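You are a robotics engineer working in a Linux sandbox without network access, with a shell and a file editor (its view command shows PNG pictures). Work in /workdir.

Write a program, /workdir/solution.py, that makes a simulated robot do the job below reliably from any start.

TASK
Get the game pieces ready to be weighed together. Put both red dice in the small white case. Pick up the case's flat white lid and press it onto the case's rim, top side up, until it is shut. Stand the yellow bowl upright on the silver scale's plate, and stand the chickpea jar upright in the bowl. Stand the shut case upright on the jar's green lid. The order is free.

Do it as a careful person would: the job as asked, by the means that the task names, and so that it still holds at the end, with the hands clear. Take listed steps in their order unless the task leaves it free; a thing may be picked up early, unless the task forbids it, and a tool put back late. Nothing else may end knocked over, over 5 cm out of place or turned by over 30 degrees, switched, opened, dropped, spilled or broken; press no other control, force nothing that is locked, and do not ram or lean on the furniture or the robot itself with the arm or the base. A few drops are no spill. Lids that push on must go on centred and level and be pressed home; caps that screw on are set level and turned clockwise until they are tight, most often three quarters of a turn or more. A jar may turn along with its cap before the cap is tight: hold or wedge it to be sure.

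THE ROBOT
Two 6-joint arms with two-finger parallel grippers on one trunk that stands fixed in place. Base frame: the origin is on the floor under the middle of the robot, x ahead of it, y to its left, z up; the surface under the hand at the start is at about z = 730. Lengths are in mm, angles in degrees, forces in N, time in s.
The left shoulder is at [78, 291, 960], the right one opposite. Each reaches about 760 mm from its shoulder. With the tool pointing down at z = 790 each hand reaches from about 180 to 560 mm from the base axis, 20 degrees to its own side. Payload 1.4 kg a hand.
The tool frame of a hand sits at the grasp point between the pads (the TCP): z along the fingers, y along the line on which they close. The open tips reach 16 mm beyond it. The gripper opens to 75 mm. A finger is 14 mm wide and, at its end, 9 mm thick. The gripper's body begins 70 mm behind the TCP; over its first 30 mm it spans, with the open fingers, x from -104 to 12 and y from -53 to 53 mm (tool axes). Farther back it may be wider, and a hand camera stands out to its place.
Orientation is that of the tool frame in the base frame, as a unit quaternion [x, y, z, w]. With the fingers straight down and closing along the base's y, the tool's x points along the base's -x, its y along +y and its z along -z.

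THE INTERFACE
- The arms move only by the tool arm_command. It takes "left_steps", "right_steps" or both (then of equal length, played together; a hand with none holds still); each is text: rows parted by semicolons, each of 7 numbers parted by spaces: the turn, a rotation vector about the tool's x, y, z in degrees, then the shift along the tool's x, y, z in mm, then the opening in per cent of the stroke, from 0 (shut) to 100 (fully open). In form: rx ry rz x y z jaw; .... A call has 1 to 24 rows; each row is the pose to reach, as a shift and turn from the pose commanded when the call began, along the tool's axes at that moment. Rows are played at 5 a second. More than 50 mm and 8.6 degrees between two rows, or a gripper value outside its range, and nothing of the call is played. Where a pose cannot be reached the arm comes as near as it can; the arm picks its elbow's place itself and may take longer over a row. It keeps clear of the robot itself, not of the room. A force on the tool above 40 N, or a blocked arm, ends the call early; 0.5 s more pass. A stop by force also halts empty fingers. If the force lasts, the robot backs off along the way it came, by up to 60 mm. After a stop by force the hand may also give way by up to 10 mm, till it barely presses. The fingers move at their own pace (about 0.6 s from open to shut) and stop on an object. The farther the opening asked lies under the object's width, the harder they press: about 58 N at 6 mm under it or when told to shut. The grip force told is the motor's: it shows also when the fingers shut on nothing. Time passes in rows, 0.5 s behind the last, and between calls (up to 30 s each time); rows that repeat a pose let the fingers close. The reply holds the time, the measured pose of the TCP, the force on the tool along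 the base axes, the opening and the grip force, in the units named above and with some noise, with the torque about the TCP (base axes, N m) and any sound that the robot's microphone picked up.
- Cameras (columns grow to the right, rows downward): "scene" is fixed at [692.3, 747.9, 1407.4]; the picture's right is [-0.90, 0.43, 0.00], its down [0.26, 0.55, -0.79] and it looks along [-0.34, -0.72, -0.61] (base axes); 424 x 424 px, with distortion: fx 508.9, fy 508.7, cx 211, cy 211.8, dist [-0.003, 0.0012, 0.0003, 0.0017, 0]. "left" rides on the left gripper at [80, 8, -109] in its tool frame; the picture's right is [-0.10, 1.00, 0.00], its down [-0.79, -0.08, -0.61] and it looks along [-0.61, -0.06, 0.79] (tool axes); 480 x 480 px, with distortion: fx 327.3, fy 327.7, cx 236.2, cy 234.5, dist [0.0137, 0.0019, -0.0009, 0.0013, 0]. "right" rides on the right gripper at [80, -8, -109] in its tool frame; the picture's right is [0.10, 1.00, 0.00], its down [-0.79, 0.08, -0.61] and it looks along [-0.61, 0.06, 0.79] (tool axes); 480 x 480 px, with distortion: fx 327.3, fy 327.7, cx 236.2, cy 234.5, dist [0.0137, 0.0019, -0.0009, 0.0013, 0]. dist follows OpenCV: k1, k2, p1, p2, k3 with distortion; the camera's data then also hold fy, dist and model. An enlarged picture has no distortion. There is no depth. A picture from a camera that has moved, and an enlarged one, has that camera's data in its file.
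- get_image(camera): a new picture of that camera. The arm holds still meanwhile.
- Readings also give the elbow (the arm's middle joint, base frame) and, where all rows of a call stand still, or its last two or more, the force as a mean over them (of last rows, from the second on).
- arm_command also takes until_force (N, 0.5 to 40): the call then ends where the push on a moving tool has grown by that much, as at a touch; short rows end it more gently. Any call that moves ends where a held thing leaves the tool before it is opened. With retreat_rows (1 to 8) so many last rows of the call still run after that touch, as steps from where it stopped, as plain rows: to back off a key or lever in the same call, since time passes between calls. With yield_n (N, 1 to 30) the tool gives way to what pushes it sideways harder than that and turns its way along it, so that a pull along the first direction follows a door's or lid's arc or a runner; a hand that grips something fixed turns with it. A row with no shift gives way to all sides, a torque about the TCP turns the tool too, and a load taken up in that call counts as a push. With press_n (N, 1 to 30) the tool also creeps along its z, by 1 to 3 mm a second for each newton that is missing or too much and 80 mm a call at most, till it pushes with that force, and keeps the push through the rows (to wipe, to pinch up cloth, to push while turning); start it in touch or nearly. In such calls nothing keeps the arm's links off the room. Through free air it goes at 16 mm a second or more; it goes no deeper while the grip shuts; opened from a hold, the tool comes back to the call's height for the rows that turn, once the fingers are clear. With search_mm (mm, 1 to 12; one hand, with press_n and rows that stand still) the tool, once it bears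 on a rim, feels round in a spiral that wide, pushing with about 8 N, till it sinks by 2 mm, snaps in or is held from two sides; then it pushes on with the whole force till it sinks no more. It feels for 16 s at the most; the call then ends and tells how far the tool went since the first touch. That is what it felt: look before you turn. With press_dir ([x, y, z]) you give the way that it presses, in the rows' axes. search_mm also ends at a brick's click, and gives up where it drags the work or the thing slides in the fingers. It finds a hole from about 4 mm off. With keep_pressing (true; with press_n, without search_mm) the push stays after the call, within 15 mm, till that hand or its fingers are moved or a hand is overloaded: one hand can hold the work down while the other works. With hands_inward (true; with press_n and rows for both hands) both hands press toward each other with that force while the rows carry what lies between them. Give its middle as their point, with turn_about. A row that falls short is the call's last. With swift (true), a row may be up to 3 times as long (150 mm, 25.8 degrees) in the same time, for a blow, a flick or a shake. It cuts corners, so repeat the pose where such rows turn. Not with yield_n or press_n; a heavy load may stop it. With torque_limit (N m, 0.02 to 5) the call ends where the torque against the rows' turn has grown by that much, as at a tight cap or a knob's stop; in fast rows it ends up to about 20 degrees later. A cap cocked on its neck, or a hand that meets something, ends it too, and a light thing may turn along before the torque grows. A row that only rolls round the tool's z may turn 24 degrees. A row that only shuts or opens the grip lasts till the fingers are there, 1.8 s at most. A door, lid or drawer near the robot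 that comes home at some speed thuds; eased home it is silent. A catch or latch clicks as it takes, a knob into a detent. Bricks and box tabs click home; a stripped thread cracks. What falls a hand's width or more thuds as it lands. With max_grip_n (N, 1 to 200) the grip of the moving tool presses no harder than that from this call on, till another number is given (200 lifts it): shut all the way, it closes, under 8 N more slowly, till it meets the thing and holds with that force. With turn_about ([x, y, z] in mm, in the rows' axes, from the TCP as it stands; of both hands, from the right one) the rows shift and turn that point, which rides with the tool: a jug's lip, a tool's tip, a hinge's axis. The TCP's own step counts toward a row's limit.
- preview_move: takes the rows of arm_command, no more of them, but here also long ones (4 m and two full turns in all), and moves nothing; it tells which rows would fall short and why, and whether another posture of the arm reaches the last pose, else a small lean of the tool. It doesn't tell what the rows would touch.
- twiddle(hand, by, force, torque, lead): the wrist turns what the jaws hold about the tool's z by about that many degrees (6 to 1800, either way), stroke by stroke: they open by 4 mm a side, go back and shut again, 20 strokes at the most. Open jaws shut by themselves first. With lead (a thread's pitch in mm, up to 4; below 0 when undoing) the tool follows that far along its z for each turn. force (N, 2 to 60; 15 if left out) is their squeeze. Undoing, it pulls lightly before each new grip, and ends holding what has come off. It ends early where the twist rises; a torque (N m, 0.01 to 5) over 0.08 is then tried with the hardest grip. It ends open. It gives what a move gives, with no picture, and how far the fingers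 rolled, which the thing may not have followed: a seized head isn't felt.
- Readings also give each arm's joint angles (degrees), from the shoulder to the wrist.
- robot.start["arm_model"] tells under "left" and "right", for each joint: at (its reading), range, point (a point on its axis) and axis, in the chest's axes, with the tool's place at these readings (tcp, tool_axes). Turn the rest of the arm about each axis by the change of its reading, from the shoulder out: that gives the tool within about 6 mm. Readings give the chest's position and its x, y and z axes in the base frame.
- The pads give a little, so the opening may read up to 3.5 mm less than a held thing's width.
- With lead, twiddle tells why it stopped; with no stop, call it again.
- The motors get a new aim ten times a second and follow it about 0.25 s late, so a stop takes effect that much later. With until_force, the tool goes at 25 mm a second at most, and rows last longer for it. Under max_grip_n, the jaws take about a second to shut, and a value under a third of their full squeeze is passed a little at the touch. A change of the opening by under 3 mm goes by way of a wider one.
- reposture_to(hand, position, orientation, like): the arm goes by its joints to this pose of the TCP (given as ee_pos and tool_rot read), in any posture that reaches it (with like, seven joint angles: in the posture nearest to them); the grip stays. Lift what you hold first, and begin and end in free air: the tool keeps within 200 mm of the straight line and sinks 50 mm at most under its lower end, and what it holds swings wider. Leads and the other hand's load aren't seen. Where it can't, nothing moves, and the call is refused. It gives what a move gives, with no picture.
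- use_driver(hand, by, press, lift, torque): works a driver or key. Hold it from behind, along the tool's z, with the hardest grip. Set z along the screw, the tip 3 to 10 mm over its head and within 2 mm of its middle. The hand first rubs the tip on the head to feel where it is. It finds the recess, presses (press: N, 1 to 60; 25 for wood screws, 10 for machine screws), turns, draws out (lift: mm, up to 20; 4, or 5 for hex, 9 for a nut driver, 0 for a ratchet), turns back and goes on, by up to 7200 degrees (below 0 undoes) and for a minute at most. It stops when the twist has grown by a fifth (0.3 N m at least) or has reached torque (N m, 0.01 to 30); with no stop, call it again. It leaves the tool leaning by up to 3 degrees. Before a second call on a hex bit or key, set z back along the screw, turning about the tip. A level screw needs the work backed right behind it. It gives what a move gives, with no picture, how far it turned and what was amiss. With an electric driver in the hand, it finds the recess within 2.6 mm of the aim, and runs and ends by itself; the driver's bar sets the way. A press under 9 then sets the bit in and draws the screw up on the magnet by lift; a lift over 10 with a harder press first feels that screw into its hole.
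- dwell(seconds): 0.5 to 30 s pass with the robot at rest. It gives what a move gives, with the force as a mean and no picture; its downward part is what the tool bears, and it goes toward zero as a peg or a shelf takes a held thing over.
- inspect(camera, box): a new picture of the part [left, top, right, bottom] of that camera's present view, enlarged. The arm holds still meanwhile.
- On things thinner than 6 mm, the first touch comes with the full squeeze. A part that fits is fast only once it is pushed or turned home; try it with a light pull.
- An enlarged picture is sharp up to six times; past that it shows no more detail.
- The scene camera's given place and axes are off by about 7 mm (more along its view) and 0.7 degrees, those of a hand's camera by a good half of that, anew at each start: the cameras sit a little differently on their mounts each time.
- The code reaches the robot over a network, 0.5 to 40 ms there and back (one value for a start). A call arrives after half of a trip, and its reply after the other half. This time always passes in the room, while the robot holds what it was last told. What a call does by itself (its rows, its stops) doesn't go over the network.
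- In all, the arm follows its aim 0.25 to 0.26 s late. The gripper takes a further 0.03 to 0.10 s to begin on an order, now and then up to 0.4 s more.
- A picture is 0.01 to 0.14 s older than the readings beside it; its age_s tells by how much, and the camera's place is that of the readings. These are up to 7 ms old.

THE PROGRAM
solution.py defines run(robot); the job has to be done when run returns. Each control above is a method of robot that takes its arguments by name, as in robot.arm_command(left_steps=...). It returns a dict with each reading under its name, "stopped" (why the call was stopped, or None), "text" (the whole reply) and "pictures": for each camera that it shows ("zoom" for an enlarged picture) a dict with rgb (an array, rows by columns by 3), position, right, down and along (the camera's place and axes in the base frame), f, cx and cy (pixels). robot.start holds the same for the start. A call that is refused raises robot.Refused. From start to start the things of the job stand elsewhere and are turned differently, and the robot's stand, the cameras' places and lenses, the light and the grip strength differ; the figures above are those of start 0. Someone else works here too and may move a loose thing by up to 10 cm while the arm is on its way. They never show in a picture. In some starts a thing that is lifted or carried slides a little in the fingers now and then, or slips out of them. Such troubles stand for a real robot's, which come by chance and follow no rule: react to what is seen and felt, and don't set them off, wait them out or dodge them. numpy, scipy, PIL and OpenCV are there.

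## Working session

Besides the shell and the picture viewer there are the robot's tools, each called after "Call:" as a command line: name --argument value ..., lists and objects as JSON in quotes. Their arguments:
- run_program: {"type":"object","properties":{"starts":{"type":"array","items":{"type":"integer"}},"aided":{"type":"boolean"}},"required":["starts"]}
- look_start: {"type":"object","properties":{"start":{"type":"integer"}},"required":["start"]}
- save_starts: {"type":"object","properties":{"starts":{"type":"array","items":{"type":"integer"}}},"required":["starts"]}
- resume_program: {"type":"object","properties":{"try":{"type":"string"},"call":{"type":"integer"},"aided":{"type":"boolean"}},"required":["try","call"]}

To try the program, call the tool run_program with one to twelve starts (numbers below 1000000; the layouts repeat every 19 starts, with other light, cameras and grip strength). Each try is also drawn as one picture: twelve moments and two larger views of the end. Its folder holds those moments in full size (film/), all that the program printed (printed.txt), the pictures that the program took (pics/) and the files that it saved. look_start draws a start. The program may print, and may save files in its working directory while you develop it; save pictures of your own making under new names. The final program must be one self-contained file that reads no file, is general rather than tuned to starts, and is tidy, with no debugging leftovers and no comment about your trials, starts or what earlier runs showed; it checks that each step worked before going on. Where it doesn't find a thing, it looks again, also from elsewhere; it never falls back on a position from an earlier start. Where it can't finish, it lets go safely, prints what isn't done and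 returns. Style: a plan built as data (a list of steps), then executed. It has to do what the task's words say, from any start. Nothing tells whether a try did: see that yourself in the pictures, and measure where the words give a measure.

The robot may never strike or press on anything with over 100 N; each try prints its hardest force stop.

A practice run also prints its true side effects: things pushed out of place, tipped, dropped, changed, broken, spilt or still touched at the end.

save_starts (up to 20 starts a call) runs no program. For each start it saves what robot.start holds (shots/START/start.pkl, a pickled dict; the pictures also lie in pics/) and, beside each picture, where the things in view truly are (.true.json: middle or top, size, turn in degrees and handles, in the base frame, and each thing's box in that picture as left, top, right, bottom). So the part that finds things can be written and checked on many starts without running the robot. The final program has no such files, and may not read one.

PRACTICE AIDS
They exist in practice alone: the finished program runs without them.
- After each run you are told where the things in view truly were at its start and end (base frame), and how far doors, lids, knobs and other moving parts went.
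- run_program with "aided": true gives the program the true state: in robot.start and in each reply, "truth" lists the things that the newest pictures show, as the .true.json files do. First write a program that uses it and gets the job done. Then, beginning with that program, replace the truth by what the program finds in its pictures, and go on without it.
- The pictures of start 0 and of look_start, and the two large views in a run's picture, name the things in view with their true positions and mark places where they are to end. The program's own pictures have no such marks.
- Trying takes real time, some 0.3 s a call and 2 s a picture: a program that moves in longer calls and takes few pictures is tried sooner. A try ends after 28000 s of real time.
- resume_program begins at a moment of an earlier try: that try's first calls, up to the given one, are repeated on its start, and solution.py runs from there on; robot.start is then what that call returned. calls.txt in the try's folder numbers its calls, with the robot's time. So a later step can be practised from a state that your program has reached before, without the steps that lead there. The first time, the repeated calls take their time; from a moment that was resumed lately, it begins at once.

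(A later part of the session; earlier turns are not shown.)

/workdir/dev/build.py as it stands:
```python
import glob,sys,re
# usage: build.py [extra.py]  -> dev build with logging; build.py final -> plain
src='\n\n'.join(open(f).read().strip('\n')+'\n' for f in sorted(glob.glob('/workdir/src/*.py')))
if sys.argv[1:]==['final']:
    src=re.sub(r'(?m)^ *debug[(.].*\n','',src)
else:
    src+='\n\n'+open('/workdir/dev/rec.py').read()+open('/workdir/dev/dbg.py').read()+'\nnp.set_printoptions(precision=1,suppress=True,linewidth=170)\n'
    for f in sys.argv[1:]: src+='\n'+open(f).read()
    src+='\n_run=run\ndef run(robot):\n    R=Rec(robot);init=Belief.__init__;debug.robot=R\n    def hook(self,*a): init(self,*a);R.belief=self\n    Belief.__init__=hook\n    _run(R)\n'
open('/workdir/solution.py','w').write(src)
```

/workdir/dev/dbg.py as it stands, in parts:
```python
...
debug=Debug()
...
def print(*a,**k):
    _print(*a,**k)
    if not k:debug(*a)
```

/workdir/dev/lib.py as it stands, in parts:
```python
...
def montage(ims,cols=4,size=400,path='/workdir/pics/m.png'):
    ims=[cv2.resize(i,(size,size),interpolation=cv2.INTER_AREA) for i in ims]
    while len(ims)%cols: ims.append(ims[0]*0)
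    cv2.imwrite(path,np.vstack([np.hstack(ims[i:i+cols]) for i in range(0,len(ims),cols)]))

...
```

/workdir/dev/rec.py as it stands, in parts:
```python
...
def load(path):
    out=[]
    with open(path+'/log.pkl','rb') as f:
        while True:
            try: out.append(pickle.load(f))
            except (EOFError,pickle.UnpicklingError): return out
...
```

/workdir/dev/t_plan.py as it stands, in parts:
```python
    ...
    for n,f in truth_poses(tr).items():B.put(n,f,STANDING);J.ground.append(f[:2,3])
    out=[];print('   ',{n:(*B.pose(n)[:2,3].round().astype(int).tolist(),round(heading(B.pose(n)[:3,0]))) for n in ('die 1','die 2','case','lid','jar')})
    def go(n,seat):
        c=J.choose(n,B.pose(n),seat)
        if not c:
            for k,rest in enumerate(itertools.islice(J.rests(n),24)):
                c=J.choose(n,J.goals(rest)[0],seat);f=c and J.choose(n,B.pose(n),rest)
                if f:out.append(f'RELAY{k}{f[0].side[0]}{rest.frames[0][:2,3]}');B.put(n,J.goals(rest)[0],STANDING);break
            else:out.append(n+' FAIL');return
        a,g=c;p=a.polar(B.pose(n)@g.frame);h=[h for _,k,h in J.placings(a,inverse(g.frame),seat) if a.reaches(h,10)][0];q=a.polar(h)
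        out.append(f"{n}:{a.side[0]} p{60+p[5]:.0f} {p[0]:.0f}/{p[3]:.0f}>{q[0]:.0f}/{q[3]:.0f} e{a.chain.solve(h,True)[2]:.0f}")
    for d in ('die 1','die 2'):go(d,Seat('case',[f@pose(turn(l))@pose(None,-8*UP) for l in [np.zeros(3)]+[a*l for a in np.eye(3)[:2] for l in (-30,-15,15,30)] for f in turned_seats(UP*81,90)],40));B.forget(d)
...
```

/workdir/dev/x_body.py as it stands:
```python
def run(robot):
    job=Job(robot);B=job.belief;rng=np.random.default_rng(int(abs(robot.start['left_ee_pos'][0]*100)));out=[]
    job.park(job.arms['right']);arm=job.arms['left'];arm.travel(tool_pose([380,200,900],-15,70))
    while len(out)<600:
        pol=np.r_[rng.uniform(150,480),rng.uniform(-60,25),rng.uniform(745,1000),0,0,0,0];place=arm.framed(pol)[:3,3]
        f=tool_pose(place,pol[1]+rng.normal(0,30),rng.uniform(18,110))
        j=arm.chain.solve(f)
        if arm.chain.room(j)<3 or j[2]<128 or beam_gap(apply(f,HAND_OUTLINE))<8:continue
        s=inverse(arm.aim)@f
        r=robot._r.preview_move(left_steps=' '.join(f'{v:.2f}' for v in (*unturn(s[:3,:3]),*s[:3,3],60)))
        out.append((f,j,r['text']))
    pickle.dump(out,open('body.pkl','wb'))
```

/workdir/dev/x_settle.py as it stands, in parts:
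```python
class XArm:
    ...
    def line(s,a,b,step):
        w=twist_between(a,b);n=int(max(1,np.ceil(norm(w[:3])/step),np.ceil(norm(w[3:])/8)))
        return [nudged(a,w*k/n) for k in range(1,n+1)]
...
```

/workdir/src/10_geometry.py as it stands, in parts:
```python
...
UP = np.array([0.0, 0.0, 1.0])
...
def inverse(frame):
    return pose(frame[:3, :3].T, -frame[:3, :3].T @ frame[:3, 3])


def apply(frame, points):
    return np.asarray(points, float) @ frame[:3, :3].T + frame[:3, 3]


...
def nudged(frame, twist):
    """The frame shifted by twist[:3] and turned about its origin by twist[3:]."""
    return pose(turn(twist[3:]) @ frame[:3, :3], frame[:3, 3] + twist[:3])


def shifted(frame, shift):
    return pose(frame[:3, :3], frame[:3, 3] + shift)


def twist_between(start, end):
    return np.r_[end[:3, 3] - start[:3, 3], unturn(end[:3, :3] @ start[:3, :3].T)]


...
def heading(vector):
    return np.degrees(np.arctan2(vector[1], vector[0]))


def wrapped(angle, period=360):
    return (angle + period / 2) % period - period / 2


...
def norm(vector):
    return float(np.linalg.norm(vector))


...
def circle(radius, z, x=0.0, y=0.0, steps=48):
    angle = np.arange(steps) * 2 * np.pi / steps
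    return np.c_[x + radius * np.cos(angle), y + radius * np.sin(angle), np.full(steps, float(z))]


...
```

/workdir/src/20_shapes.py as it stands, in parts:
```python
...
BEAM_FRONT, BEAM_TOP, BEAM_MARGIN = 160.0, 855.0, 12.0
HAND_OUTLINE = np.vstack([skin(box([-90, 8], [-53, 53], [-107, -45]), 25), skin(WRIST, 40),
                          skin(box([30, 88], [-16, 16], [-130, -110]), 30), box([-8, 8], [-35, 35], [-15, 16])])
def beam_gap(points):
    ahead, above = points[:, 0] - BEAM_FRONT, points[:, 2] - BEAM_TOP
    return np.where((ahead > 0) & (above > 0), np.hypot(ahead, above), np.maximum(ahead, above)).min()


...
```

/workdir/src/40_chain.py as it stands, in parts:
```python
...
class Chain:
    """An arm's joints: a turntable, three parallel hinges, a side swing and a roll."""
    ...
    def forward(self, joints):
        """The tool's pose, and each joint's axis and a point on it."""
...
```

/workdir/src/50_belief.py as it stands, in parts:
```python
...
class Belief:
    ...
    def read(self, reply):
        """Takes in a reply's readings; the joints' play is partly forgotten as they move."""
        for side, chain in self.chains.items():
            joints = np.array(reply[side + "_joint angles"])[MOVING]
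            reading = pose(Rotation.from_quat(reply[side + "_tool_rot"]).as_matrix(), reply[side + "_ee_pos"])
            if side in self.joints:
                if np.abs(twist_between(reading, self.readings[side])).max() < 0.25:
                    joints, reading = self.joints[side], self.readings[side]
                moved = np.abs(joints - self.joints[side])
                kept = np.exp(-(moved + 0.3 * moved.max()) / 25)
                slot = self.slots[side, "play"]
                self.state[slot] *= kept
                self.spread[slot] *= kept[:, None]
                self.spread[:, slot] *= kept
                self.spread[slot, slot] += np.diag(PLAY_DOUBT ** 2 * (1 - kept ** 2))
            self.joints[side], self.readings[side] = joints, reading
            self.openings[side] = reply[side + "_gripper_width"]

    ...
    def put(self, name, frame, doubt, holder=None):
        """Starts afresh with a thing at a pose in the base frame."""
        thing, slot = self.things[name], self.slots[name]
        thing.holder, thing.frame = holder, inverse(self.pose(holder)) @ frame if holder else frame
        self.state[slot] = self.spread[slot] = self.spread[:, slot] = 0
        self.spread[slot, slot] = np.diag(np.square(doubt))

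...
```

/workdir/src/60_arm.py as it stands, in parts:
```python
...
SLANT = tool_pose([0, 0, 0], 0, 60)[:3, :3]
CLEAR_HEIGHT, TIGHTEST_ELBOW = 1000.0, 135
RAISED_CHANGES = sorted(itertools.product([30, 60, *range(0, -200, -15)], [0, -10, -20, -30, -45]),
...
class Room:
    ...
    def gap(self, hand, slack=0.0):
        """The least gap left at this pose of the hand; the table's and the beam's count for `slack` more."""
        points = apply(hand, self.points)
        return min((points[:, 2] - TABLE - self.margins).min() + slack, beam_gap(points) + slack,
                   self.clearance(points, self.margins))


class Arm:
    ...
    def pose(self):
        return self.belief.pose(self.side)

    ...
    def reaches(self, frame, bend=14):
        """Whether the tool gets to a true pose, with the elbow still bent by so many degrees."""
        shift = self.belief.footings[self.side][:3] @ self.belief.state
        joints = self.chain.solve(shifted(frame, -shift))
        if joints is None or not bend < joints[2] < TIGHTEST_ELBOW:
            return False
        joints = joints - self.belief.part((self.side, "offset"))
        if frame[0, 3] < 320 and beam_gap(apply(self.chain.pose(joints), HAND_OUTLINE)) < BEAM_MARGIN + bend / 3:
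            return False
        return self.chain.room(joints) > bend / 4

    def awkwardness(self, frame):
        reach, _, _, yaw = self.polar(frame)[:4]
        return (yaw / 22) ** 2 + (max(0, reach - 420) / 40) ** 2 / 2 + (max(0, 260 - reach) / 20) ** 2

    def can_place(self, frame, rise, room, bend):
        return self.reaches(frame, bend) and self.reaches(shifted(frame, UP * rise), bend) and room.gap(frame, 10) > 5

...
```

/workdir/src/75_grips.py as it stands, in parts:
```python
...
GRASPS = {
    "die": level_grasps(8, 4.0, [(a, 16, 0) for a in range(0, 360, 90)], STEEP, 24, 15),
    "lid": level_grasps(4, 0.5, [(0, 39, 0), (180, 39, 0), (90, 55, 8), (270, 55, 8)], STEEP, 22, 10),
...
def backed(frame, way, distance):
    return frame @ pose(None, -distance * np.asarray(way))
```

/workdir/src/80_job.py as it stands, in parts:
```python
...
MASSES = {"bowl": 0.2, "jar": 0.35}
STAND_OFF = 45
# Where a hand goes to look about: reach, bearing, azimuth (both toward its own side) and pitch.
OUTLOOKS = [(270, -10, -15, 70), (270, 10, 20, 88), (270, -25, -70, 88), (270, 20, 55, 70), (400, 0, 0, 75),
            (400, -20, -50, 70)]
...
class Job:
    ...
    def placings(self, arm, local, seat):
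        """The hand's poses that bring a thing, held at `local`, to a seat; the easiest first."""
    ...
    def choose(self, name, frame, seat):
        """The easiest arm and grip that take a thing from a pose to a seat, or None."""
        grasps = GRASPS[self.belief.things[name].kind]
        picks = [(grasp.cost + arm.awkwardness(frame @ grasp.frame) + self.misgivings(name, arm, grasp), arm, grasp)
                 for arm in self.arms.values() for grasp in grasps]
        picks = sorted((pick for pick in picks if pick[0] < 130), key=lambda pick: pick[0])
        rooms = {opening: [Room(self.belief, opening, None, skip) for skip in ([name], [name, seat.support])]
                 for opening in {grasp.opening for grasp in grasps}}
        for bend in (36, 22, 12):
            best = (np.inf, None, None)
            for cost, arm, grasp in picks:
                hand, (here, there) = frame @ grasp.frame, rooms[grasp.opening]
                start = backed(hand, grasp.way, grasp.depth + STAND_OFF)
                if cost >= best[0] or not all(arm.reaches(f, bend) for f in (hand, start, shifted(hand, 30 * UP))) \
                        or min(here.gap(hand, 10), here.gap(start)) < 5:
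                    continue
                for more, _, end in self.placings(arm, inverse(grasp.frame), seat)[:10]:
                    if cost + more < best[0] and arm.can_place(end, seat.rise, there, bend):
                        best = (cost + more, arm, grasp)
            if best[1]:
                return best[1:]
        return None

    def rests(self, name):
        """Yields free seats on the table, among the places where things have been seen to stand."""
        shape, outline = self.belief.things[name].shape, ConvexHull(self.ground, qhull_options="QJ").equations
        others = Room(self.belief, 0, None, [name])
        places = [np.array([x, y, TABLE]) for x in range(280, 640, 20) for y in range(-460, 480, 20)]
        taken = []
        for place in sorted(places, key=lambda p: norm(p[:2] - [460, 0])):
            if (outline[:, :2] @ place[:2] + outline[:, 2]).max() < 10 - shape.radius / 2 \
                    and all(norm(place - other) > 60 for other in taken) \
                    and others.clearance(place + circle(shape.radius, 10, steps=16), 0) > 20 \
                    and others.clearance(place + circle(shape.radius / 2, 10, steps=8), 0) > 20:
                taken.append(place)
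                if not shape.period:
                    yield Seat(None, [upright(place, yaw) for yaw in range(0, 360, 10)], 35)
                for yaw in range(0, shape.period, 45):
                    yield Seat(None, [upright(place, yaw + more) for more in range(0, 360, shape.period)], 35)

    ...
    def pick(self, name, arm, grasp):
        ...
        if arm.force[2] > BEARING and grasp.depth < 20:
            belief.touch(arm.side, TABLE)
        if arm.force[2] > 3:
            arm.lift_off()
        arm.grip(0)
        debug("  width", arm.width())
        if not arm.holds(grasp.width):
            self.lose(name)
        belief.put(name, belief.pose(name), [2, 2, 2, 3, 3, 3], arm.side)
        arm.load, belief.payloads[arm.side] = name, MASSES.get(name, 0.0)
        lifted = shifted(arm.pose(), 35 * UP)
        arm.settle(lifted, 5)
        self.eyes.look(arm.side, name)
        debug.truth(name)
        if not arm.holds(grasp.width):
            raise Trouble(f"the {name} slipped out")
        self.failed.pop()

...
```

```bash
cd /workdir/dev; cat > t_body.py <<'E'
from lib import *
D=[]
for s in (0,1): D+=pickle.load(open(f'/workdir/runs/013_start{s}/body.pkl','rb'))
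import re,collections
print(collections.Counter(re.sub(r'[-\d.]+','#',d[2])[:150] for d in D).most_common(8))
st=pickle.load(open('/workdir/shots/0/start.pkl','rb'));C=Chain(st,'left')
bad=np.array(['no clear posture' in d[2] for d in D]);Q=np.array([d[1] for d in D]);ims=[]
def scat(x,y,t):
    im=np.full((480,480,3),255,np.uint8);fx=lambda v:int(30+440*(v-x.min())/np.ptp(x));fy=lambda v:int(460-440*(v-y.min())/np.ptp(y))
    for g in np.linspace(0,1,9):
        a,b=round(x.min()+g*np.ptp(x)),round(y.min()+g*np.ptp(y));cv2.line(im,(fx(a),0),(fx(a),479),(220,220,220));cv2.putText(im,str(a),(fx(a),475),0,.35,(0,0,0));cv2.line(im,(0,fy(b)),(479,fy(b)),(220,220,220));cv2.putText(im,str(b),(0,fy(b)),0,.35,(0,0,0))
    for a,b,c in zip(x,y,bad):cv2.circle(im,(fx(a),fy(b)),2,(0,0,255) if c else (0,160,0),-1)
    cv2.putText(im,t,(200,20),0,.7,(0,0,0),2);ims.append(im)
scat(Q[:,2],Q[:,3],'elbow,wrist');scat(Q[:,2],Q[:,1],'elbow,shoulder')
P=np.array([C.forward(q)[2][[1,2,4]] for q in Q]);F=np.array([d[0] for d in D])
def segd(p):
    a,b=P[:,0],P[:,1];t=np.clip(((p-a)*(b-a)).sum(-1)/((b-a)**2).sum(-1),-.35,1);return np.linalg.norm(p-a-t[...,None]*(b-a),axis=-1)
pts=np.einsum('nij,kj->kni',F[:,:3,:3],HAND_OUTLINE)+F[:,:3,3];d=segd(pts).min(0);scat(Q[:,2],d,'elbow,dist')
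montage(ims,3,480)
E
python3 t_body.py
```

```text
[('every row is in reach', 1084), ("left hand would fall short: row # (row #: the arm would meet the robot's body; short by # mm and # degrees; no clear posture reaches the last pose fro", 115), ("left hand would fall short: row # (row #: the arm would meet the robot's body; short by # mm and # degrees; another posture of the arm reaches the las", 1)]
```

View /workdir/pics/m.png

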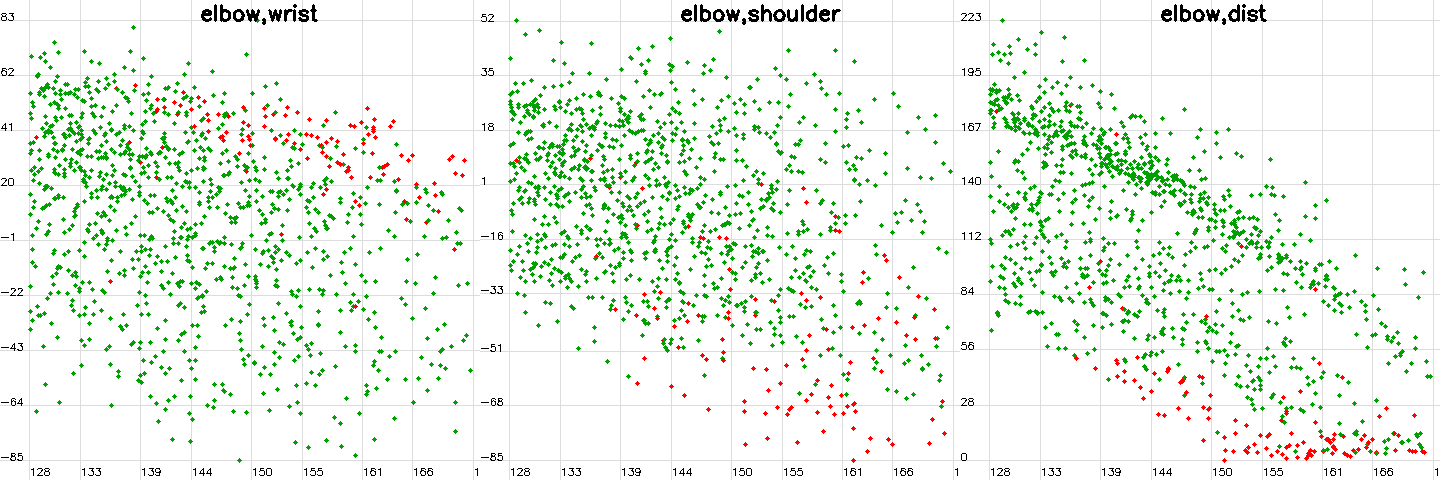

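```bash
cd /workdir/dev; cat >> t_body.py <<'E'
for z in (900,919,940,960):
    d=np.linalg.norm(pts-[60,300,z],axis=-1).min(0);bg=np.array([beam_gap(p) for p in pts.transpose(1,0,2)]);k=bg>14
    print(z,np.sort(d[bad&k])[-8:].round(),[((d<m)&~bad&k).sum() for m in (90,100,110,120)],Q[bad&k][np.argsort(d[bad&k])[-8:],2].round())
E
python3 t_body.py | tail -4
```

```text
900 [108. 109. 111. 112. 117. 118. 123. 211.] [np.int64(47), np.int64(82), np.int64(140), np.int64(197)] [141. 141. 141. 167. 138. 138. 137. 129.]
919 [ 91.  92.  95. 100. 106. 112. 116. 210.] [np.int64(63), np.int64(111), np.int64(177), np.int64(249)] [141. 143. 141. 138. 137. 138. 167. 129.]
940 [ 80.  81.  88.  89.  95. 103. 110. 208.] [np.int64(84), np.int64(145), np.int64(220), np.int64(300)] [149. 138. 168. 137. 161. 167. 138. 129.]
960 [ 75.  77.  80.  82.  92. 107. 108. 209.] [np.int64(112), np.int64(172), np.int64(238), np.int64(329)] [157. 166. 165. 160. 167. 161. 138. 129.]
```

```bash
cd /workdir; cat > dev/ed.py <<'E'
def sub(f,a,b,n=1):
    f='/workdir/'+f;s=open(f).read();assert s.count(a)>=1,(f,a);assert n==0 or s.count(a)==1,('many',f,a);open(f,'w').write(s.replace(a,b))
def cut(f,a,b,new):
    f='/workdir/'+f;s=open(f).read();i=s.index(a);j=s.index(b,i+1) if b else len(s);open(f,'w').write(s[:i]+new+s[j:])
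E
cd dev; python3 - <<'E'
from ed import *
f='src/60_arm.py'
sub(f,'CLEAR_HEIGHT, TIGHTEST_ELBOW = 1000.0, 135','CLEAR_HEIGHT, SHOULDER_RADIUS = 1000.0, 105.0')
sub(f,'not bend < joints[2] < TIGHTEST_ELBOW','not bend < joints[2] < 160')
sub(f,'''        if frame[0, 3] < 320 and beam_gap(apply(self.chain.pose(joints), HAND_OUTLINE)) < BEAM_MARGIN + bend / 3:
            return False
''','''        if frame[0, 3] < 320 or joints[2] > 130:
            outline = apply(self.chain.pose(joints), HAND_OUTLINE)
            shoulder_gap = np.linalg.norm(outline - self.chain.points[0], axis=1).min() - SHOULDER_RADIUS
            if min(beam_gap(outline) - BEAM_MARGIN, shoulder_gap) < bend / 3:
                return False
''')
sub(f,'(max(0, 260 - reach) / 20) ** 2','(max(0, 260 - reach) / 30) ** 2')
f='src/75_grips.py'
sub(f,'[(a, 16, 0) for a in range(0, 360, 90)]','[(a, 16, abs(wrapped(a, 90))) for a in range(0, 360, 15)]')
f='src/80_job.py'
sub(f,'''        belief.put(name, belief.pose(name), [2, 2, 2, 3, 3, 3], arm.side)
''','''        planned = inverse(grasp.frame)
        slid = twist_between(planned, inverse(arm.pose()) @ belief.pose(name)) * FREE_IN_GRIP
        belief.put(name, arm.pose() @ nudged(planned, slid), GRIP_DOUBT, arm.side)
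''')
sub(f,'''STAND_OFF = 45
''','''STAND_OFF = 45
FREE_IN_GRIP, GRIP_DOUBT = [1, 0, 1, 0, 1, 0], [2, 1, 2.5, 2.5, 3, 4]          # in tool axes
''')
sub('dev/t_plan.py',";print('   ',{n:(*B.pose(n)[:2,3].round().astype(int).tolist(),round(heading(B.pose(n)[:3,0]))) for n in ('die 1','die 2','case','lid','jar')})","")
sub('dev/t_plan.py',"p{60+p[5]:.0f} ","p{60+p[5]:.0f} c{g.cost:.0f} ")
E
(timeout 500 python3 t_plan.py 'range(0,10)' > /tmp/p1.txt 2>&1 &) ; timeout 500 python3 t_plan.py 'range(10,19)' > /tmp/p2.txt 2>&1; sleep 10; cat /tmp/p1.txt /tmp/p2.txt
```

```text
0 die 1:l p110 c40 320/-5>458/87 e65 | die 2:l p90 c0 364/7>456/-33 e54 | lid:l p90 c0 482/69>456/-33 e55 | bowl:r p90 c0 428/-16>568/-75 e43 | jar:l p29 c30 567/7>684/2 e58 | case:r p42 c24 434/64>623/4 e55 4
1 die 1:r p90 c0 441/27>364/-32 e93 | die 2:r p82 c4 503/-5>363/-32 e103 | lid:r p90 c0 467/50>364/-32 e94 | bowl:r p75 c8 481/0>592/57 e36 | jar:l p35 c28 350/19>660/-1 e60 | case:r p35 c28 358/-32>641/5 e62 5
2 die 1:r p90 c0 365/-51>357/-26 e95 | die 2:r p90 c0 415/-38>357/-26 e95 | lid:l p90 c8 453/-9>442/-20 e61 | bowl:r p90 c0 396/-4>500/27 e44 | jar:r p60 c15 588/1>528/-2 e74 | case:r p60 c23 356/65>528/-2 e62 3
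3 die 1:r p100 c20 447/-53>425/-24 e48 | die 2:l p82 c4 484/-16>460/-14 e66 | lid:l p82 c12 499/-26>460/-14 e68 | bowl:r p60 c15 449/-8>626/-23 e34 | jar:l p29 c30 694/3>688/4 e55 | case:l p29 c38 454/-14>688/4 e47 4
4 die 1:r p90 c0 347/50>450/40 e59 | die 2:l p82 c4 393/-24>481/29 e56 | lid:l p82 c12 471/-19>481/29 e57 | bowl:r p90 c0 399/2>553/-52 e21 | jar:l p29 c30 595/7>679/-1 e61 | case:r p42 c24 445/40>599/5 e68 4
5 die 1:r p82 c4 375/14>457/-14 e68 | die 2:r p82 c4 365/23>457/-14 e68 | lid:r p90 c0 479/51>458/-14 e50 | bowl:r p60 c15 531/-25>619/-31 e45 | jar:l p35 c28 458/-5>665/3 e57 | case:r p35 c28 451/-14>651/5 e56 5
6 die 1:l p110 c55 409/75>396/-61 e70 | die 2:l p90 c0 444/-31>393/-16 e82 | lid:l p90 c8 467/-12>393/-16 e83 | bowl:r p90 c0 308/3>524/-32 e19 | jar:r p42 c24 657/-1>555/3 e93 | case:r p50 c20 496/-9>556/-2 e71 5
7 die 1:r p110 c25 238/-79>394/-38 e55 | die 2:r p90 c15 464/-13>391/-8 e82 | lid:l p90 c8 424/-13>435/-21 e65 | bowl:r p90 c0 331/-12>504/33 e48 | jar:l p42 c24 603/-0>638/3 e57 | case:r p60 c15 387/-24>538/4 e57 3
8 die 1:r p100 c5 193/55>341/-15 e87 | die 2:r p100 c5 305/-35>341/-15 e87 | lid:r p90 c0 445/-3>340/-15 e101 | bowl:r p90 c0 316/-2>457/8 e56 | jar:r p50 c20 621/7>465/1 e110 | case:r p70 c10 337/-15>468/-4 e68 2
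9 die 1:r p90 c0 345/34>417/-34 e74 | die 2:r p82 c19 484/20>416/42 e86 | lid:r p82 c4 497/-2>416/-34 e86 | bowl:r p90 c0 245/-3>497/16 e31 | jar:r p42 c24 659/-7>513/3 e106 | case:r p60 c15 413/-34>515/3 e68 1
10 die 1:r p90 c0 397/-13>370/6 e90 | die 2:r p90 c0 280/10>370/6 e90 | lid:r p90 c0 454/45>370/6 e91 | bowl:r p75 c8 563/-28>582/-34 e27 | jar:l p42 c24 424/4>614/-2 e70 | case:r p42 c24 363/6>616/1 e59 4
11 die 1:r p100 c5 394/-45>339/23 e89 | die 2:r p90 c0 391/36>337/24 e101 | lid:r p58 c16 524/12>336/-68 e122 | bowl:r p90 c0 364/6>542/-58 e47 | jar:r p50 c20 562/-4>592/-1 e65 | case:r p50 c28 332/24>592/4 e53 5
12 die 1:r p90 c0 412/34>351/13 e96 | die 2:l p74 c8 429/0>490/11 e68 | lid:r p82 c4 485/3>350/13 e107 | bowl:r p90 c0 322/-8>498/-25 e44 | jar:l p35 c28 533/-2>669/1 e55 | case:r p60 c15 346/13>524/-2 e64 3
13 die 1:l p66 c12 545/-45>505/-4 e77 | die 2:l p90 c0 461/-30>505/-4 e58 | lid:l p74 c16 527/-32>506/-4 e61 | bowl:l p48 c21 546/-16>661/-32 e42 | jar:l p29 c30 673/4>694/-1 e51 | case:l p29 c38 501/-4>694/-1 e42 7
14 die 1:r p82 c4 452/-38>474/-5 e59 | die 2:l p74 c8 397/-3>451/-15 e84 | lid:r p58 c16 581/15>471/-5 e102 | bowl:r p60 c15 379/2>620/30 e44 | jar:r p29 c30 696/-7>650/4 e74 | case:r p35 c28 468/-5>651/4 e56 5
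15 die 1:l p66 c12 419/3>471/14 e89 | die 2:l p82 c4 482/40>474/14 e59 | lid:l p82 c12 504/-28>474/14 e61 | bowl:r p60 c15 411/3>622/32 e42 | jar:l p29 c30 482/5>687/4 e56 | case:r p35 c28 426/22>655/2 e54 6
16 die 1:r p120 c45 306/-32>339/76 e95 | die 2:r p90 c0 429/29>336/16 e101 | lid:r p74 c8 516/3>334/16 e121 | bowl:r p90 c0 384/-12>514/-38 e45 | jar:r p42 c24 659/-2>550/2 e95 | case:r p50 c20 330/17>551/-3 e73 4
17 die 1:l p82 c4 477/-24>399/-17 e91 | die 2:l p90 c0 369/6>400/-17 e79 | lid:l p90 c0 487/67>400/-17 e80 | bowl:r p75 c8 311/-8>591/50 e32 | jar:l p29 c30 551/-6>688/-4 e55 | case:r p42 c24 452/75>636/3 e47 5
18 die 1:l p82 c4 402/39>466/-36 e64 | die 2:l p82 c4 489/-34>466/-36 e64 | lid:l p66 c20 553/-27>464/-36 e89 | bowl:r p48 c21 499/11>661/25 e43 | jar:l p18 c36 708/5>738/-1 e40 | case:r p29 c38 462/65>688/5 e46 4
```

```bash
cd /workdir/dev; python3 - <<'E'
from ed import *
f='src/80_job.py'
cut(f,'        for bend in (36, 22, 12):','    def rests(','''        best = (np.inf, None)
        for (bend, strain), (cost, arm, grasp) in itertools.product(((36, 0), (22, 15), (12, 50)), picks):
            if cost + strain < best[0]:
                hand, (here, there) = frame @ grasp.frame, rooms[grasp.opening]
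                start = backed(hand, grasp.way, grasp.depth + STAND_OFF)
                if all(arm.reaches(stop, bend) for stop in (hand, start, shifted(hand, 30 * UP))) \\
                        and min(here.gap(hand, 10), here.gap(start, 10)) > 5:
                    for more, _, end in self.placings(arm, inverse(grasp.frame), seat)[:10]:
                        if cost + strain + more < best[0] and arm.can_place(end, seat.rise, there, bend):
                            best = (cost + strain + more, (arm, grasp))
        return best[1]

''')
E
cd ..; python3 dev/build.py
```

```text
(no output)
```

Call:
run_program --starts '[0,1,2,3,6,8,13,18]' --aided true

```text
start 0: the program ran to its end; ended at 411 s after 226 calls; force stops 0; side effects: none; picture: runs/014_start0/film.png
truly, at the start (base frame, mm): dice middle [227.0, 29.0, 738.0], turned -3.0 degrees; small case middle [392.0, -15.0, 765.0], turned 104.0 degrees; dice middle [419.0, 227.0, 738.0], turned 85.0 degrees; bowl middle [511.0, -261.0, 758.0], turned -19.0 degrees; kitchen scale pan top [648.0, -68.0, 748.0], turned -135.0 degrees; chickpea jar middle [631.0, 216.0, 784.0], turned -16.0 degrees; chickpea jar lid middle [631.0, 216.0, 834.0], turned -16.0 degrees; small case lid middle [503.0, 107.0, 735.0], turned -135.0 degrees; kitchen scale tare button middle [536.0, -34.0, 749.0], slid to -0.0 (shut 0.0, open 2.0); kitchen scale middle [636.0, -56.0, 739.0], turned -135.0 degrees
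truly, at the end (base frame, mm): dice middle [188.0, -56.0, 738.0], turned -26.0 degrees; small case middle [393.0, -15.0, 765.0], turned 104.0 degrees; bowl middle [650.0, -68.0, 776.0], turned -81.0 degrees; chickpea jar middle [652.0, -72.0, 809.0], turned -42.0 degrees; chickpea jar lid middle [652.0, -72.0, 859.0], turned -42.0 degrees
truly, parts that move: kitchen scale tare button slides from 0 (shut) to 2 (open) mm: -0 at the start, -0 to -0 on the way, -0 at the end
put the first die in the case
  trouble: a pose is out of reach
  trouble: a pose is out of reach
  trouble: can't find the die 1
put the second die in the case
  trouble: the die 2 is not where it was
  trouble: no grip takes the die 2 to the case
  trouble: a pose is out of reach
  trouble: no grip takes the die 2 to the case
  trouble: a pose is out of reach
  trouble: no grip takes the die 2 to the case
  trouble: a pose is out of reach
  trouble: no grip takes the die 2 to the case
  trouble: a pose is out of reach
stand the bowl on the scale
stand the jar in the bowl
not done: put the first die in the case; put the second die in the case; press the lid onto the case; stand the case on the jar

start 1: the program ran to its end; ended at 404 s after 359 calls; force stops 0; side effects: none; picture: runs/014_start1/film.png
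truly, at the start (base frame, mm): dice middle [447.0, -85.0, 738.0], turned 146.0 degrees; small case middle [416.0, -215.0, 765.0], turned 162.0 degrees; dice middle [479.0, -16.0, 738.0], turned -151.0 degrees; bowl middle [550.0, -281.0, 758.0], turned 25.0 degrees; kitchen scale pan top [647.0, -21.0, 748.0], turned -90.0 degrees; chickpea jar middle [418.0, 277.0, 784.0], turned 75.0 degrees; chickpea jar lid middle [418.0, 277.0, 834.0], turned 75.0 degrees; small case lid middle [420.0, 0.0, 735.0], turned -90.0 degrees; kitchen scale tare button middle [543.0, -76.0, 749.0], slid to -0.0 (shut 0.0, open 2.0)
truly, at the end (base frame, mm): small case middle [653.0, -19.0, 902.0], turned -157.0 degrees; bowl middle [648.0, -18.0, 776.0], turned 103.0 degrees; kitchen scale pan top [647.0, -21.0, 748.0], turned -90.0 degrees; chickpea jar middle [650.0, -22.0, 809.0], turned 34.0 degrees; chickpea jar lid middle [650.0, -22.0, 859.0], turned 34.0 degrees
truly, parts that move: kitchen scale tare button slides from 0 (shut) to 2 (open) mm: -0 at the start, -0 to -0 on the way, -0 at the end
put the first die in the case
  trouble: the die 1 is not where it was
put the second die in the case
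press the lid onto the case
stand the bowl on the scale
stand the jar in the bowl
  trouble: stopped in row 7 (left hand): the held thing left the tool; the commanded pose is now the measured one
stand the case on the jar
the job is done

start 2: the program ran to its end; ended at 413 s after 382 calls; force stops 0; side effects: none; picture: runs/014_start2/film.png
truly, at the start (base frame, mm): dice middle [378.0, -119.0, 738.0], turned 159.0 degrees; small case middle [324.0, -57.0, 765.0], turned 17.0 degrees; dice middle [279.0, 55.0, 738.0], turned 111.0 degrees; bowl middle [453.0, -367.0, 758.0], turned 41.0 degrees; kitchen scale pan top [572.0, -145.0, 748.0], turned -135.0 degrees; chickpea jar middle [462.0, 138.0, 784.0], turned 108.0 degrees; chickpea jar lid middle [462.0, 138.0, 834.0], turned 108.0 degrees; small case lid middle [426.0, 30.0, 735.0], turned -135.0 degrees; kitchen scale tare button middle [460.0, -110.0, 749.0], slid to -0.0 (shut 0.0, open 2.0); kitchen scale middle [559.0, -132.0, 739.0], turned -135.0 degrees
truly, at the end (base frame, mm): small case middle [581.0, -138.0, 902.0], turned 14.0 degrees; bowl middle [572.0, -142.0, 776.0], turned 93.0 degrees; kitchen scale pan top [572.0, -145.0, 748.0], turned -135.0 degrees; chickpea jar middle [576.0, -141.0, 809.0], turned 86.0 degrees; chickpea jar lid middle [576.0, -141.0, 859.0], turned 86.0 degrees; small case lid middle [581.0, -138.0, 937.0], turned -166.0 degrees
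truly, parts that move: kitchen scale tare button slides from 0 (shut) to 2 (open) mm: -0 at the start, -0 to -0 on the way, -0 at the end
put the first die in the case
put the second die in the case
press the lid onto the case
stand the bowl on the scale
stand the jar in the bowl
stand the case on the jar
  trouble: a pose is out of reach
  trouble: the case can't get there as it is held
the job is done

start 3: the program ran to its end; ended at 228 s after 186 calls; force stops 0; side effects: none; picture: runs/014_start3/film.png
truly, at the start (base frame, mm): dice middle [430.0, -49.0, 738.0], turned -94.0 degrees; small case middle [387.0, -28.0, 765.0], turned 31.0 degrees; dice middle [542.0, 229.0, 738.0], turned -114.0 degrees; bowl middle [528.0, -289.0, 758.0], turned -14.0 degrees; kitchen scale pan top [680.0, -37.0, 748.0], turned -135.0 degrees; chickpea jar middle [759.0, 218.0, 784.0], turned 116.0 degrees; chickpea jar lid middle [759.0, 218.0, 834.0], turned 116.0 degrees; small case lid middle [535.0, 139.0, 735.0], turned -135.0 degrees; kitchen scale tare button middle [568.0, -2.0, 749.0], slid to -0.0 (shut 0.0, open 2.0)
truly, at the end (base frame, mm): dice middle [436.0, -60.0, 738.0], turned -76.0 degrees; small case middle [387.0, -28.0, 765.0], turned 31.0 degrees; bowl middle [667.0, -44.0, 776.0], turned -29.0 degrees; kitchen scale pan top [680.0, -37.0, 748.0], turned -135.0 degrees; chickpea jar middle [666.0, -43.0, 809.0], turned 92.0 degrees; chickpea jar lid middle [666.0, -43.0, 859.0], turned 92.0 degrees
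truly, parts that move: kitchen scale tare button slides from 0 (shut) to 2 (open) mm: -0 at the start, -0 to -0 on the way, -0 at the end
put the first die in the case
put the second die in the case
  trouble: there is no free way
  trouble: there is no free way
  trouble: there is no free way
  trouble: there is no free way
  trouble: there is no free way
stand the bowl on the scale
stand the jar in the bowl
not done: put the second die in the case; press the lid onto the case; stand the case on the jar

start 6: the program ran to its end; ended at 319 s after 163 calls; force stops 0; side effects: none; picture: runs/014_start6/film.png
truly, at the start (base frame, mm): dice middle [190.0, -87.0, 738.0], turned -41.0 degrees; small case middle [389.0, 81.0, 765.0], turned -140.0 degrees; dice middle [399.0, 11.0, 738.0], turned 19.0 degrees; bowl middle [372.0, -329.0, 758.0], turned 151.0 degrees; kitchen scale pan top [598.0, -132.0, 748.0], turned -135.0 degrees; chickpea jar middle [547.0, 154.0, 784.0], turned 177.0 degrees; chickpea jar lid middle [547.0, 154.0, 834.0], turned 177.0 degrees; small case lid middle [452.0, 43.0, 735.0], turned -135.0 degrees; kitchen scale tare button middle [485.0, -97.0, 749.0], slid to -0.0 (shut 0.0, open 2.0); kitchen scale middle [585.0, -119.0, 739.0], turned -135.0 degrees
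truly, at the end (base frame, mm): dice middle [176.0, -141.0, 738.0], turned -33.0 degrees; small case middle [389.0, 81.0, 765.0], turned -140.0 degrees; dice middle [388.0, 82.0, 742.0], turned 41.0 degrees; bowl middle [599.0, -129.0, 776.0], turned 143.0 degrees; chickpea jar middle [602.0, -127.0, 809.0], turned 154.0 degrees; chickpea jar lid middle [602.0, -127.0, 859.0], turned 154.0 degrees
truly, parts that move: kitchen scale tare button slides from 0 (shut) to 2 (open) mm: -0 at the start, -0 to -0 on the way, -0 at the end
put the first die in the case
  trouble: the die 1 is not where it was
  trouble: no grip takes the die 1 to the case
  trouble: no grip takes the die 1 to the case
  trouble: no grip takes the die 1 to the case
  trouble: no grip takes the die 1 to the case
put the second die in the case
stand the bowl on the scale
stand the jar in the bowl
not done: put the first die in the case; press the lid onto the case; stand the case on the jar

start 8: the program ran to its end; ended at 290 s after 282 calls; force stops 0; side effects: none; picture: runs/014_start8/film.png
truly, at the start (base frame, mm): dice middle [251.0, -331.0, 738.0], turned 46.0 degrees; small case middle [399.0, -258.0, 765.0], turned 172.0 degrees; dice middle [364.0, -326.0, 738.0], turned -130.0 degrees; bowl middle [284.0, -533.0, 758.0], turned -66.0 degrees; kitchen scale pan top [485.0, -507.0, 748.0], turned -180.0 degrees; chickpea jar middle [678.0, -184.0, 784.0], turned 93.0 degrees; chickpea jar lid middle [678.0, -184.0, 834.0], turned 93.0 degrees; kitchen scale tare button middle [430.0, -403.0, 749.0], slid to -0.0 (shut 0.0, open 2.0); kitchen scale middle [485.0, -489.0, 739.0], turned -180.0 degrees; small case lid middle [506.0, -280.0, 735.0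], turned -180.0 degrees
truly, at the end (base frame, mm): small case middle [491.0, -508.0, 902.0], turned 152.0 degrees; bowl middle [485.0, -507.0, 776.0], turned -39.0 degrees; kitchen scale pan top [485.0, -507.0, 748.0], turned -180.0 degrees; chickpea jar middle [489.0, -509.0, 809.0], turned 52.0 degrees; chickpea jar lid middle [489.0, -509.0, 859.0], turned 52.0 degrees; small case lid middle [491.0, -508.0, 937.0], turned 152.0 degrees; kitchen scale tare button middle [430.0, -403.0, 749.0], slid to -0.0 (shut 0.0, open 2.0); kitchen scale middle [485.0, -489.0, 739.0], turned -180.0 degrees
truly, parts that move: kitchen scale tare button slides from 0 (shut) to 2 (open) mm: -0 at the start, -0 to -0 on the way, -0 at the end
put the first die in the case
put the second die in the case
press the lid onto the case
stand the bowl on the scale
stand the jar in the bowl
stand the case on the jar
the job is done

start 13: the program ran to its end; ended at 434 s after 400 calls; force stops 0; side effects: none; picture: runs/014_start13/film.png
truly, at the start (base frame, mm): dice middle [569.0, 93.0, 738.0], turned -67.0 degrees; small case middle [489.0, 23.0, 765.0], turned -127.0 degrees; dice middle [523.0, 300.0, 738.0], turned 150.0 degrees; bowl middle [390.0, -171.0, 758.0], turned -62.0 degrees; kitchen scale pan top [724.0, 7.0, 748.0], turned -135.0 degrees; chickpea jar middle [742.0, 325.0, 784.0], turned 96.0 degrees; chickpea jar lid middle [742.0, 325.0, 834.0], turned 96.0 degrees; small case lid middle [578.0, 182.0, 735.0], turned -135.0 degrees; kitchen scale tare button middle [612.0, 42.0, 749.0], slid to -0.0 (shut 0.0, open 2.0)
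truly, at the end (base frame, mm): small case middle [489.0, 23.0, 765.0], turned -126.0 degrees; bowl middle [440.0, -100.0, 758.0], turned -11.0 degrees; kitchen scale pan top [724.0, 7.0, 748.0], turned -135.0 degrees; chickpea jar middle [742.0, 325.0, 784.0], turned 96.0 degrees; chickpea jar lid middle [742.0, 325.0, 834.0], turned 96.0 degrees
truly, parts that move: kitchen scale tare button slides from 0 (shut) to 2 (open) mm: -0 at the start, -0 to -0 on the way, -0 at the end
put the first die in the case
put the second die in the case
press the lid onto the case
stand the bowl on the scale
  trouble: the bowl can't get there as it is held
  trouble: the bowl can't get there as it is held
  trouble: the bowl can't get there as it is held
  trouble: the bowl can't get there as it is held
  trouble: the bowl can't get there as it is held
not done: stand the bowl on the scale; stand the jar in the bowl; stand the case on the jar

start 18: the program ran to its end; ended at 572 s after 359 calls; force stops 0; side effects: none; picture: runs/014_start18/film.png
truly, at the start (base frame, mm): dice middle [383.0, 57.0, 738.0], turned -178.0 degrees; small case middle [418.0, -2.0, 765.0], turned 14.0 degrees; dice middle [537.0, 180.0, 738.0], turned 132.0 degrees; bowl middle [580.0, -249.0, 758.0], turned -112.0 degrees; kitchen scale pan top [736.0, -52.0, 748.0], turned -135.0 degrees; chickpea jar middle [778.0, 279.0, 784.0], turned 139.0 degrees; chickpea jar lid middle [778.0, 279.0, 834.0], turned 138.0 degrees; small case lid middle [590.0, 124.0, 735.0], turned -135.0 degrees
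truly, at the end (base frame, mm): small case middle [419.0, -3.0, 765.0], turned 14.0 degrees; bowl middle [720.0, -58.0, 776.0], turned -112.0 degrees; chickpea jar middle [722.0, -58.0, 809.0], turned 102.0 degrees; chickpea jar lid middle [722.0, -58.0, 859.0], turned 102.0 degrees
truly, parts that move: kitchen scale tare button slides from 0 (shut) to 2 (open) mm: -0 at the start, -0 to -0 on the way, -0 at the end
put the first die in the case
put the second die in the case
press the lid onto the case
stand the bowl on the scale
  trouble: the bowl can't get there as it is held
stand the jar in the bowl
  trouble: the jar needed another grip
stand the case on the jar
  trouble: no grip takes the case to the jar
  trouble: no grip takes the case to the jar
  trouble: no grip takes the case to the jar
  trouble: no grip takes the case to the jar
  trouble: no grip takes the case to the jar
not done: stand the case on the jar
```

```bash
cd /workdir; cat > dev/dg.sh <<'E'
#!/bin/bash
# dg.sh run [from-regex] [lines]
grep -v "^found\|search .*-0\.[0-9]*/[01]\.[0-9]/-1$" /workdir/runs/$1/debug.txt | awk -v p="${2:-put the}" '$0~p{f=1} f' | cut -c1-175 | head -${3:-70}
E
chmod +x dev/dg.sh; dev/dg.sh 014_start0 'put the' 50; echo; dev/dg.sh 014_start6 'put the' 14;  echo; dev/dg.sh 014_start3 'put the second' 16; cd dev; python3 - <<'E'
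from lib import *
for run in ('014_start0','014_start2'):
    L=load('/workdir/runs/'+run)
    for i,(n,k,r,_) in enumerate(L):
        t=r.get('text','')
        if i and 'out of reach' in t:
            side='left' if 'left_steps' in k else 'right'
            print(run,i,side,r[side+'_ee_pos'],r[side+'_joint angles'],t[t.index('out of reach')+44:].split('\n')[0])
E
```

```text
put the first die in the case
pick die 1 left [364.7 -10.9 751.    6.9   0.   30.    0. ]
   #9 l lid+0.80/0.6/4 die 1+0.86/1.0/7
   #10 l die 1+0.72/1.0/2
   #11 l lid+0.76/0.5/5 die 1+0.85/1.0/3
   #12 l die 1+0.83/1.0/2
  at grasp [-4.2  1.6 -3.6  0.2  0.5  0. ] [ 3.7 -0.5  4.7]
   TRUTH die 1 [419, 227, 738] yaw 85 tilt 0 err [ 2.5  1.9 -0. ]
   touch 7.5
  width 14.8
   #13 l lid+0.81/0.8/3 die 1+0.85/0.4/1
   #14 l die 1+0.97/0.4/1
   TRUTH die 1 [418, 226, 772] yaw 85 tilt 2 err [2.1 0.5 0.6]
   #15 l scale+0.76/0.5/3 case+0.93/0.9/5 die 1+0.76/0.4/1
   #16 l case+0.89/0.9/8
   #17 l die 1+1.00/0.4/1
   #18 s case+0.87/0.9/4 die 1+1.00/0.3/2
   #19 l scale+0.70/0.5/2 case+0.87/0.8/4 die 1+0.73/0.4/1
   #20 l case+0.86/0.8/6
   #21 l die 1+0.95/0.4/1
   TRUTH case [392, -15, 765] yaw 104 tilt 0 err [0.6 0.2 0.3] | die 1 [395, -11, 825] yaw 14 tilt 3 err [-1.9 -3.1 -1.2]
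   lower 4 [-0.3 -0.4  0.4 -0.  -0.   0. ] [ 1.5 -1.   1.1]
   TRUTH die 1 [394, -11, 813] yaw 14 tilt 4 err [-1.1 -3.3 -1.4] | case [392, -15, 765] yaw 104 tilt 0 err [0.6 0.2 0.3]
  trouble: a pose is out of reach
  trouble: a pose is out of reach
   #22 l scale+0.78/0.5/7 case+0.93/1.0/5
   #23 s scale+0.95/1.0/7 bowl+0.92/1.0/2 jar+0.95/1.0/2 lid+0.68/1.0/1 case+0.63/1.0/3
   #24 r bowl+0.94/0.5/4
   #25 s scale+0.93/1.0/4 bowl+0.95/1.0/2 jar+0.95/1.0/2 lid+0.71/1.0/1 case+0.83/1.0/2
   #26 l scale+0.75/0.9/13 bowl+0.97/0.4/3 jar+0.71/0.5/2 lid+0.81/1.0/2 case+0.62/1.0/3
   #27 l jar+0.87/0.6/2 lid+0.85/0.9/1
   #28 l scale+0.76/0.7/5 lid+0.87/1.0/3 case+0.68/1.0/6 die 2+0.81/1.0/3
   #29 l 
   #30 l scale+0.73/0.3/3 jar+0.89/0.9/1 lid+0.88/1.0/2
   #31 l scale+0.79/1.0/4 bowl+0.95/0.7/0 jar+0.99/0.9/1 lid+0.96/1.0/0 case+0.72/1.0/4
   #32 r scale+0.87/0.6/12 bowl+0.92/0.9/6 jar+0.79/0.7/6 lid+0.78/1.0/12 case+0.68/1.0/5
   #33 r bowl+0.84/0.8/1
   #34 r bowl+0.55/0.3/3 lid+0.78/1.0/2 case+0.70/1.0/3
   #35 r 
   #36 r scale+0.93/0.4/6 bowl+0.93/1.0/3
   #37 r scale+0.74/1.0/3 jar+0.68/1.0/2 lid+0.78/1.0/0 case+0.76/1.0/3
  trouble: can't find the die 1
put the second die in the case
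pick die 2 left [319.2 -58.5 752.   -4.   -0.   50.   -0. ]
   #38 l die 2+1.00/1.0/2
   #39 l die 2+1.00/1.0/5
   #40 l die 2-0.00/1.0/-1 (again)-0.00/1.0/-1
   #41 l die 2-0.00/1.0/-1 (again)-0.00/1.0/-1
  trouble: the die 2 is not where it was
   #42 l case+0.84/0.6/2

put the first die in the case
pick die 1 right [245.3  59.6 751.8 -57.4   0.   40.    0. ]
   #9 r die 1-0.07/1.0/-1 (again)-0.07/1.0/-1
   #10 r die 1-0.03/1.0/-1 (again)-0.03/1.0/-1
  trouble: the die 1 is not where it was
   #11 r 
   #14 s scale+0.94/1.0/11 bowl+0.92/1.0/2 jar+0.99/1.0/2 lid+0.60/1.0/0 case+0.70/1.0/1
   #15 l 
   #16 s scale+0.94/1.0/7 bowl+0.90/1.0/1 jar+0.99/1.0/2 lid+0.60/1.0/0 case+0.64/1.0/2
   #17 s search die 1-0.34/1.0/-1 search die 1-0.34/1.0/-1 search die 1+0.97/1.0/4 search die 1+1.00/1.0/5
  trouble: no grip takes the die 1 to the case
  trouble: no grip takes the die 1 to the case
  trouble: no grip takes the die 1 to the case
  trouble: no grip takes the die 1 to the case

put the second die in the case
pick die 2 right [ 449.3   33.7  751.8 -110.9   -0.    40.    -0. ]
   #25 r case+0.97/1.0/1 die 2-0.45/1.0/-1 (again)-0.45/1.0/-1
   #26 r die 2+0.92/1.0/2
   #27 r case+0.94/1.0/1 die 2+0.70/1.0/5
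   #28 r die 2+0.97/1.0/2
  at grasp [-0.3 -1.1 -0.2 -0.1  0.   0. ] [ 0.9 -0.7  0.7]
   TRUTH die 2 [430, -49, 738] yaw -94 tilt 0 err [ 3.5 -0.6 -0. ]
  width 14.6
   #29 r case+0.91/1.0/1
   TRUTH die 2 [430, -49, 772] yaw -79 tilt 1 err [ 3.7 -0.4 -0.2]
  trouble: there is no free way
  trouble: there is no free way
  trouble: there is no free way
  trouble: there is no free way
  trouble: there is no free way
014_start0 50 left [394.6, -12.7, 860.8] [46.6, 66.6, 0.0, 30.0, 87.9, 91.6, -32.9] an: row 5 (row 5: joint 4 at its end (1 is at the shoulder); short by 7.0 mm and 0.0 degrees)
014_start0 53 left [392.3, -11.1, 862.1] [46.7, 65.9, 0.0, 31.1, 87.9, 91.6, -32.9] an: row 2 (row 2: joint 4 at its end (1 is at the shoulder); short by 7.0 mm and 0.0 degrees)
014_start0 105 left [253.0, -14.6, 872.6] [60.2, 54.1, 0.0, 55.9, 87.9, 92.4, -5.0] an: row 1 (row 1: joint 4 at its end (1 is at the shoulder); short by 15.0 mm and 1.0 degrees)
014_start0 108 left [252.2, -14.4, 871.1] [60.3, 53.9, 0.0, 56.5, 87.5, 92.4, -4.9] an: row 1 (row 1: joint 4 at its end (1 is at the shoulder); short by 4.0 mm and 0.0 degrees)
014_start0 111 left [250.8, -13.0, 872.8] [60.3, 53.8, 0.0, 56.6, 87.9, 92.4, -4.9] an: row 2 (row 2: joint 4 at its end (1 is at the shoulder); short by 8.0 mm and 0.0 degrees)
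014_start0 114 left [250.9, -14.2, 876.8] [60.4, 53.1, 0.0, 56.6, 88.0, 92.4, -4.9] an: row 2 (row 2: joint 4 at its end (1 is at the shoulder); short by 7.0 mm and 0.0 degrees)
014_start2 264 right [575.6, -148.8, 916.5] [16.9, 65.5, 0.0, 17.8, 76.7, 92.1, 1.9] an: row 1 (row 1: the arm can't take that pose from this posture; short by 8.0 mm and 1.0 degrees)
```

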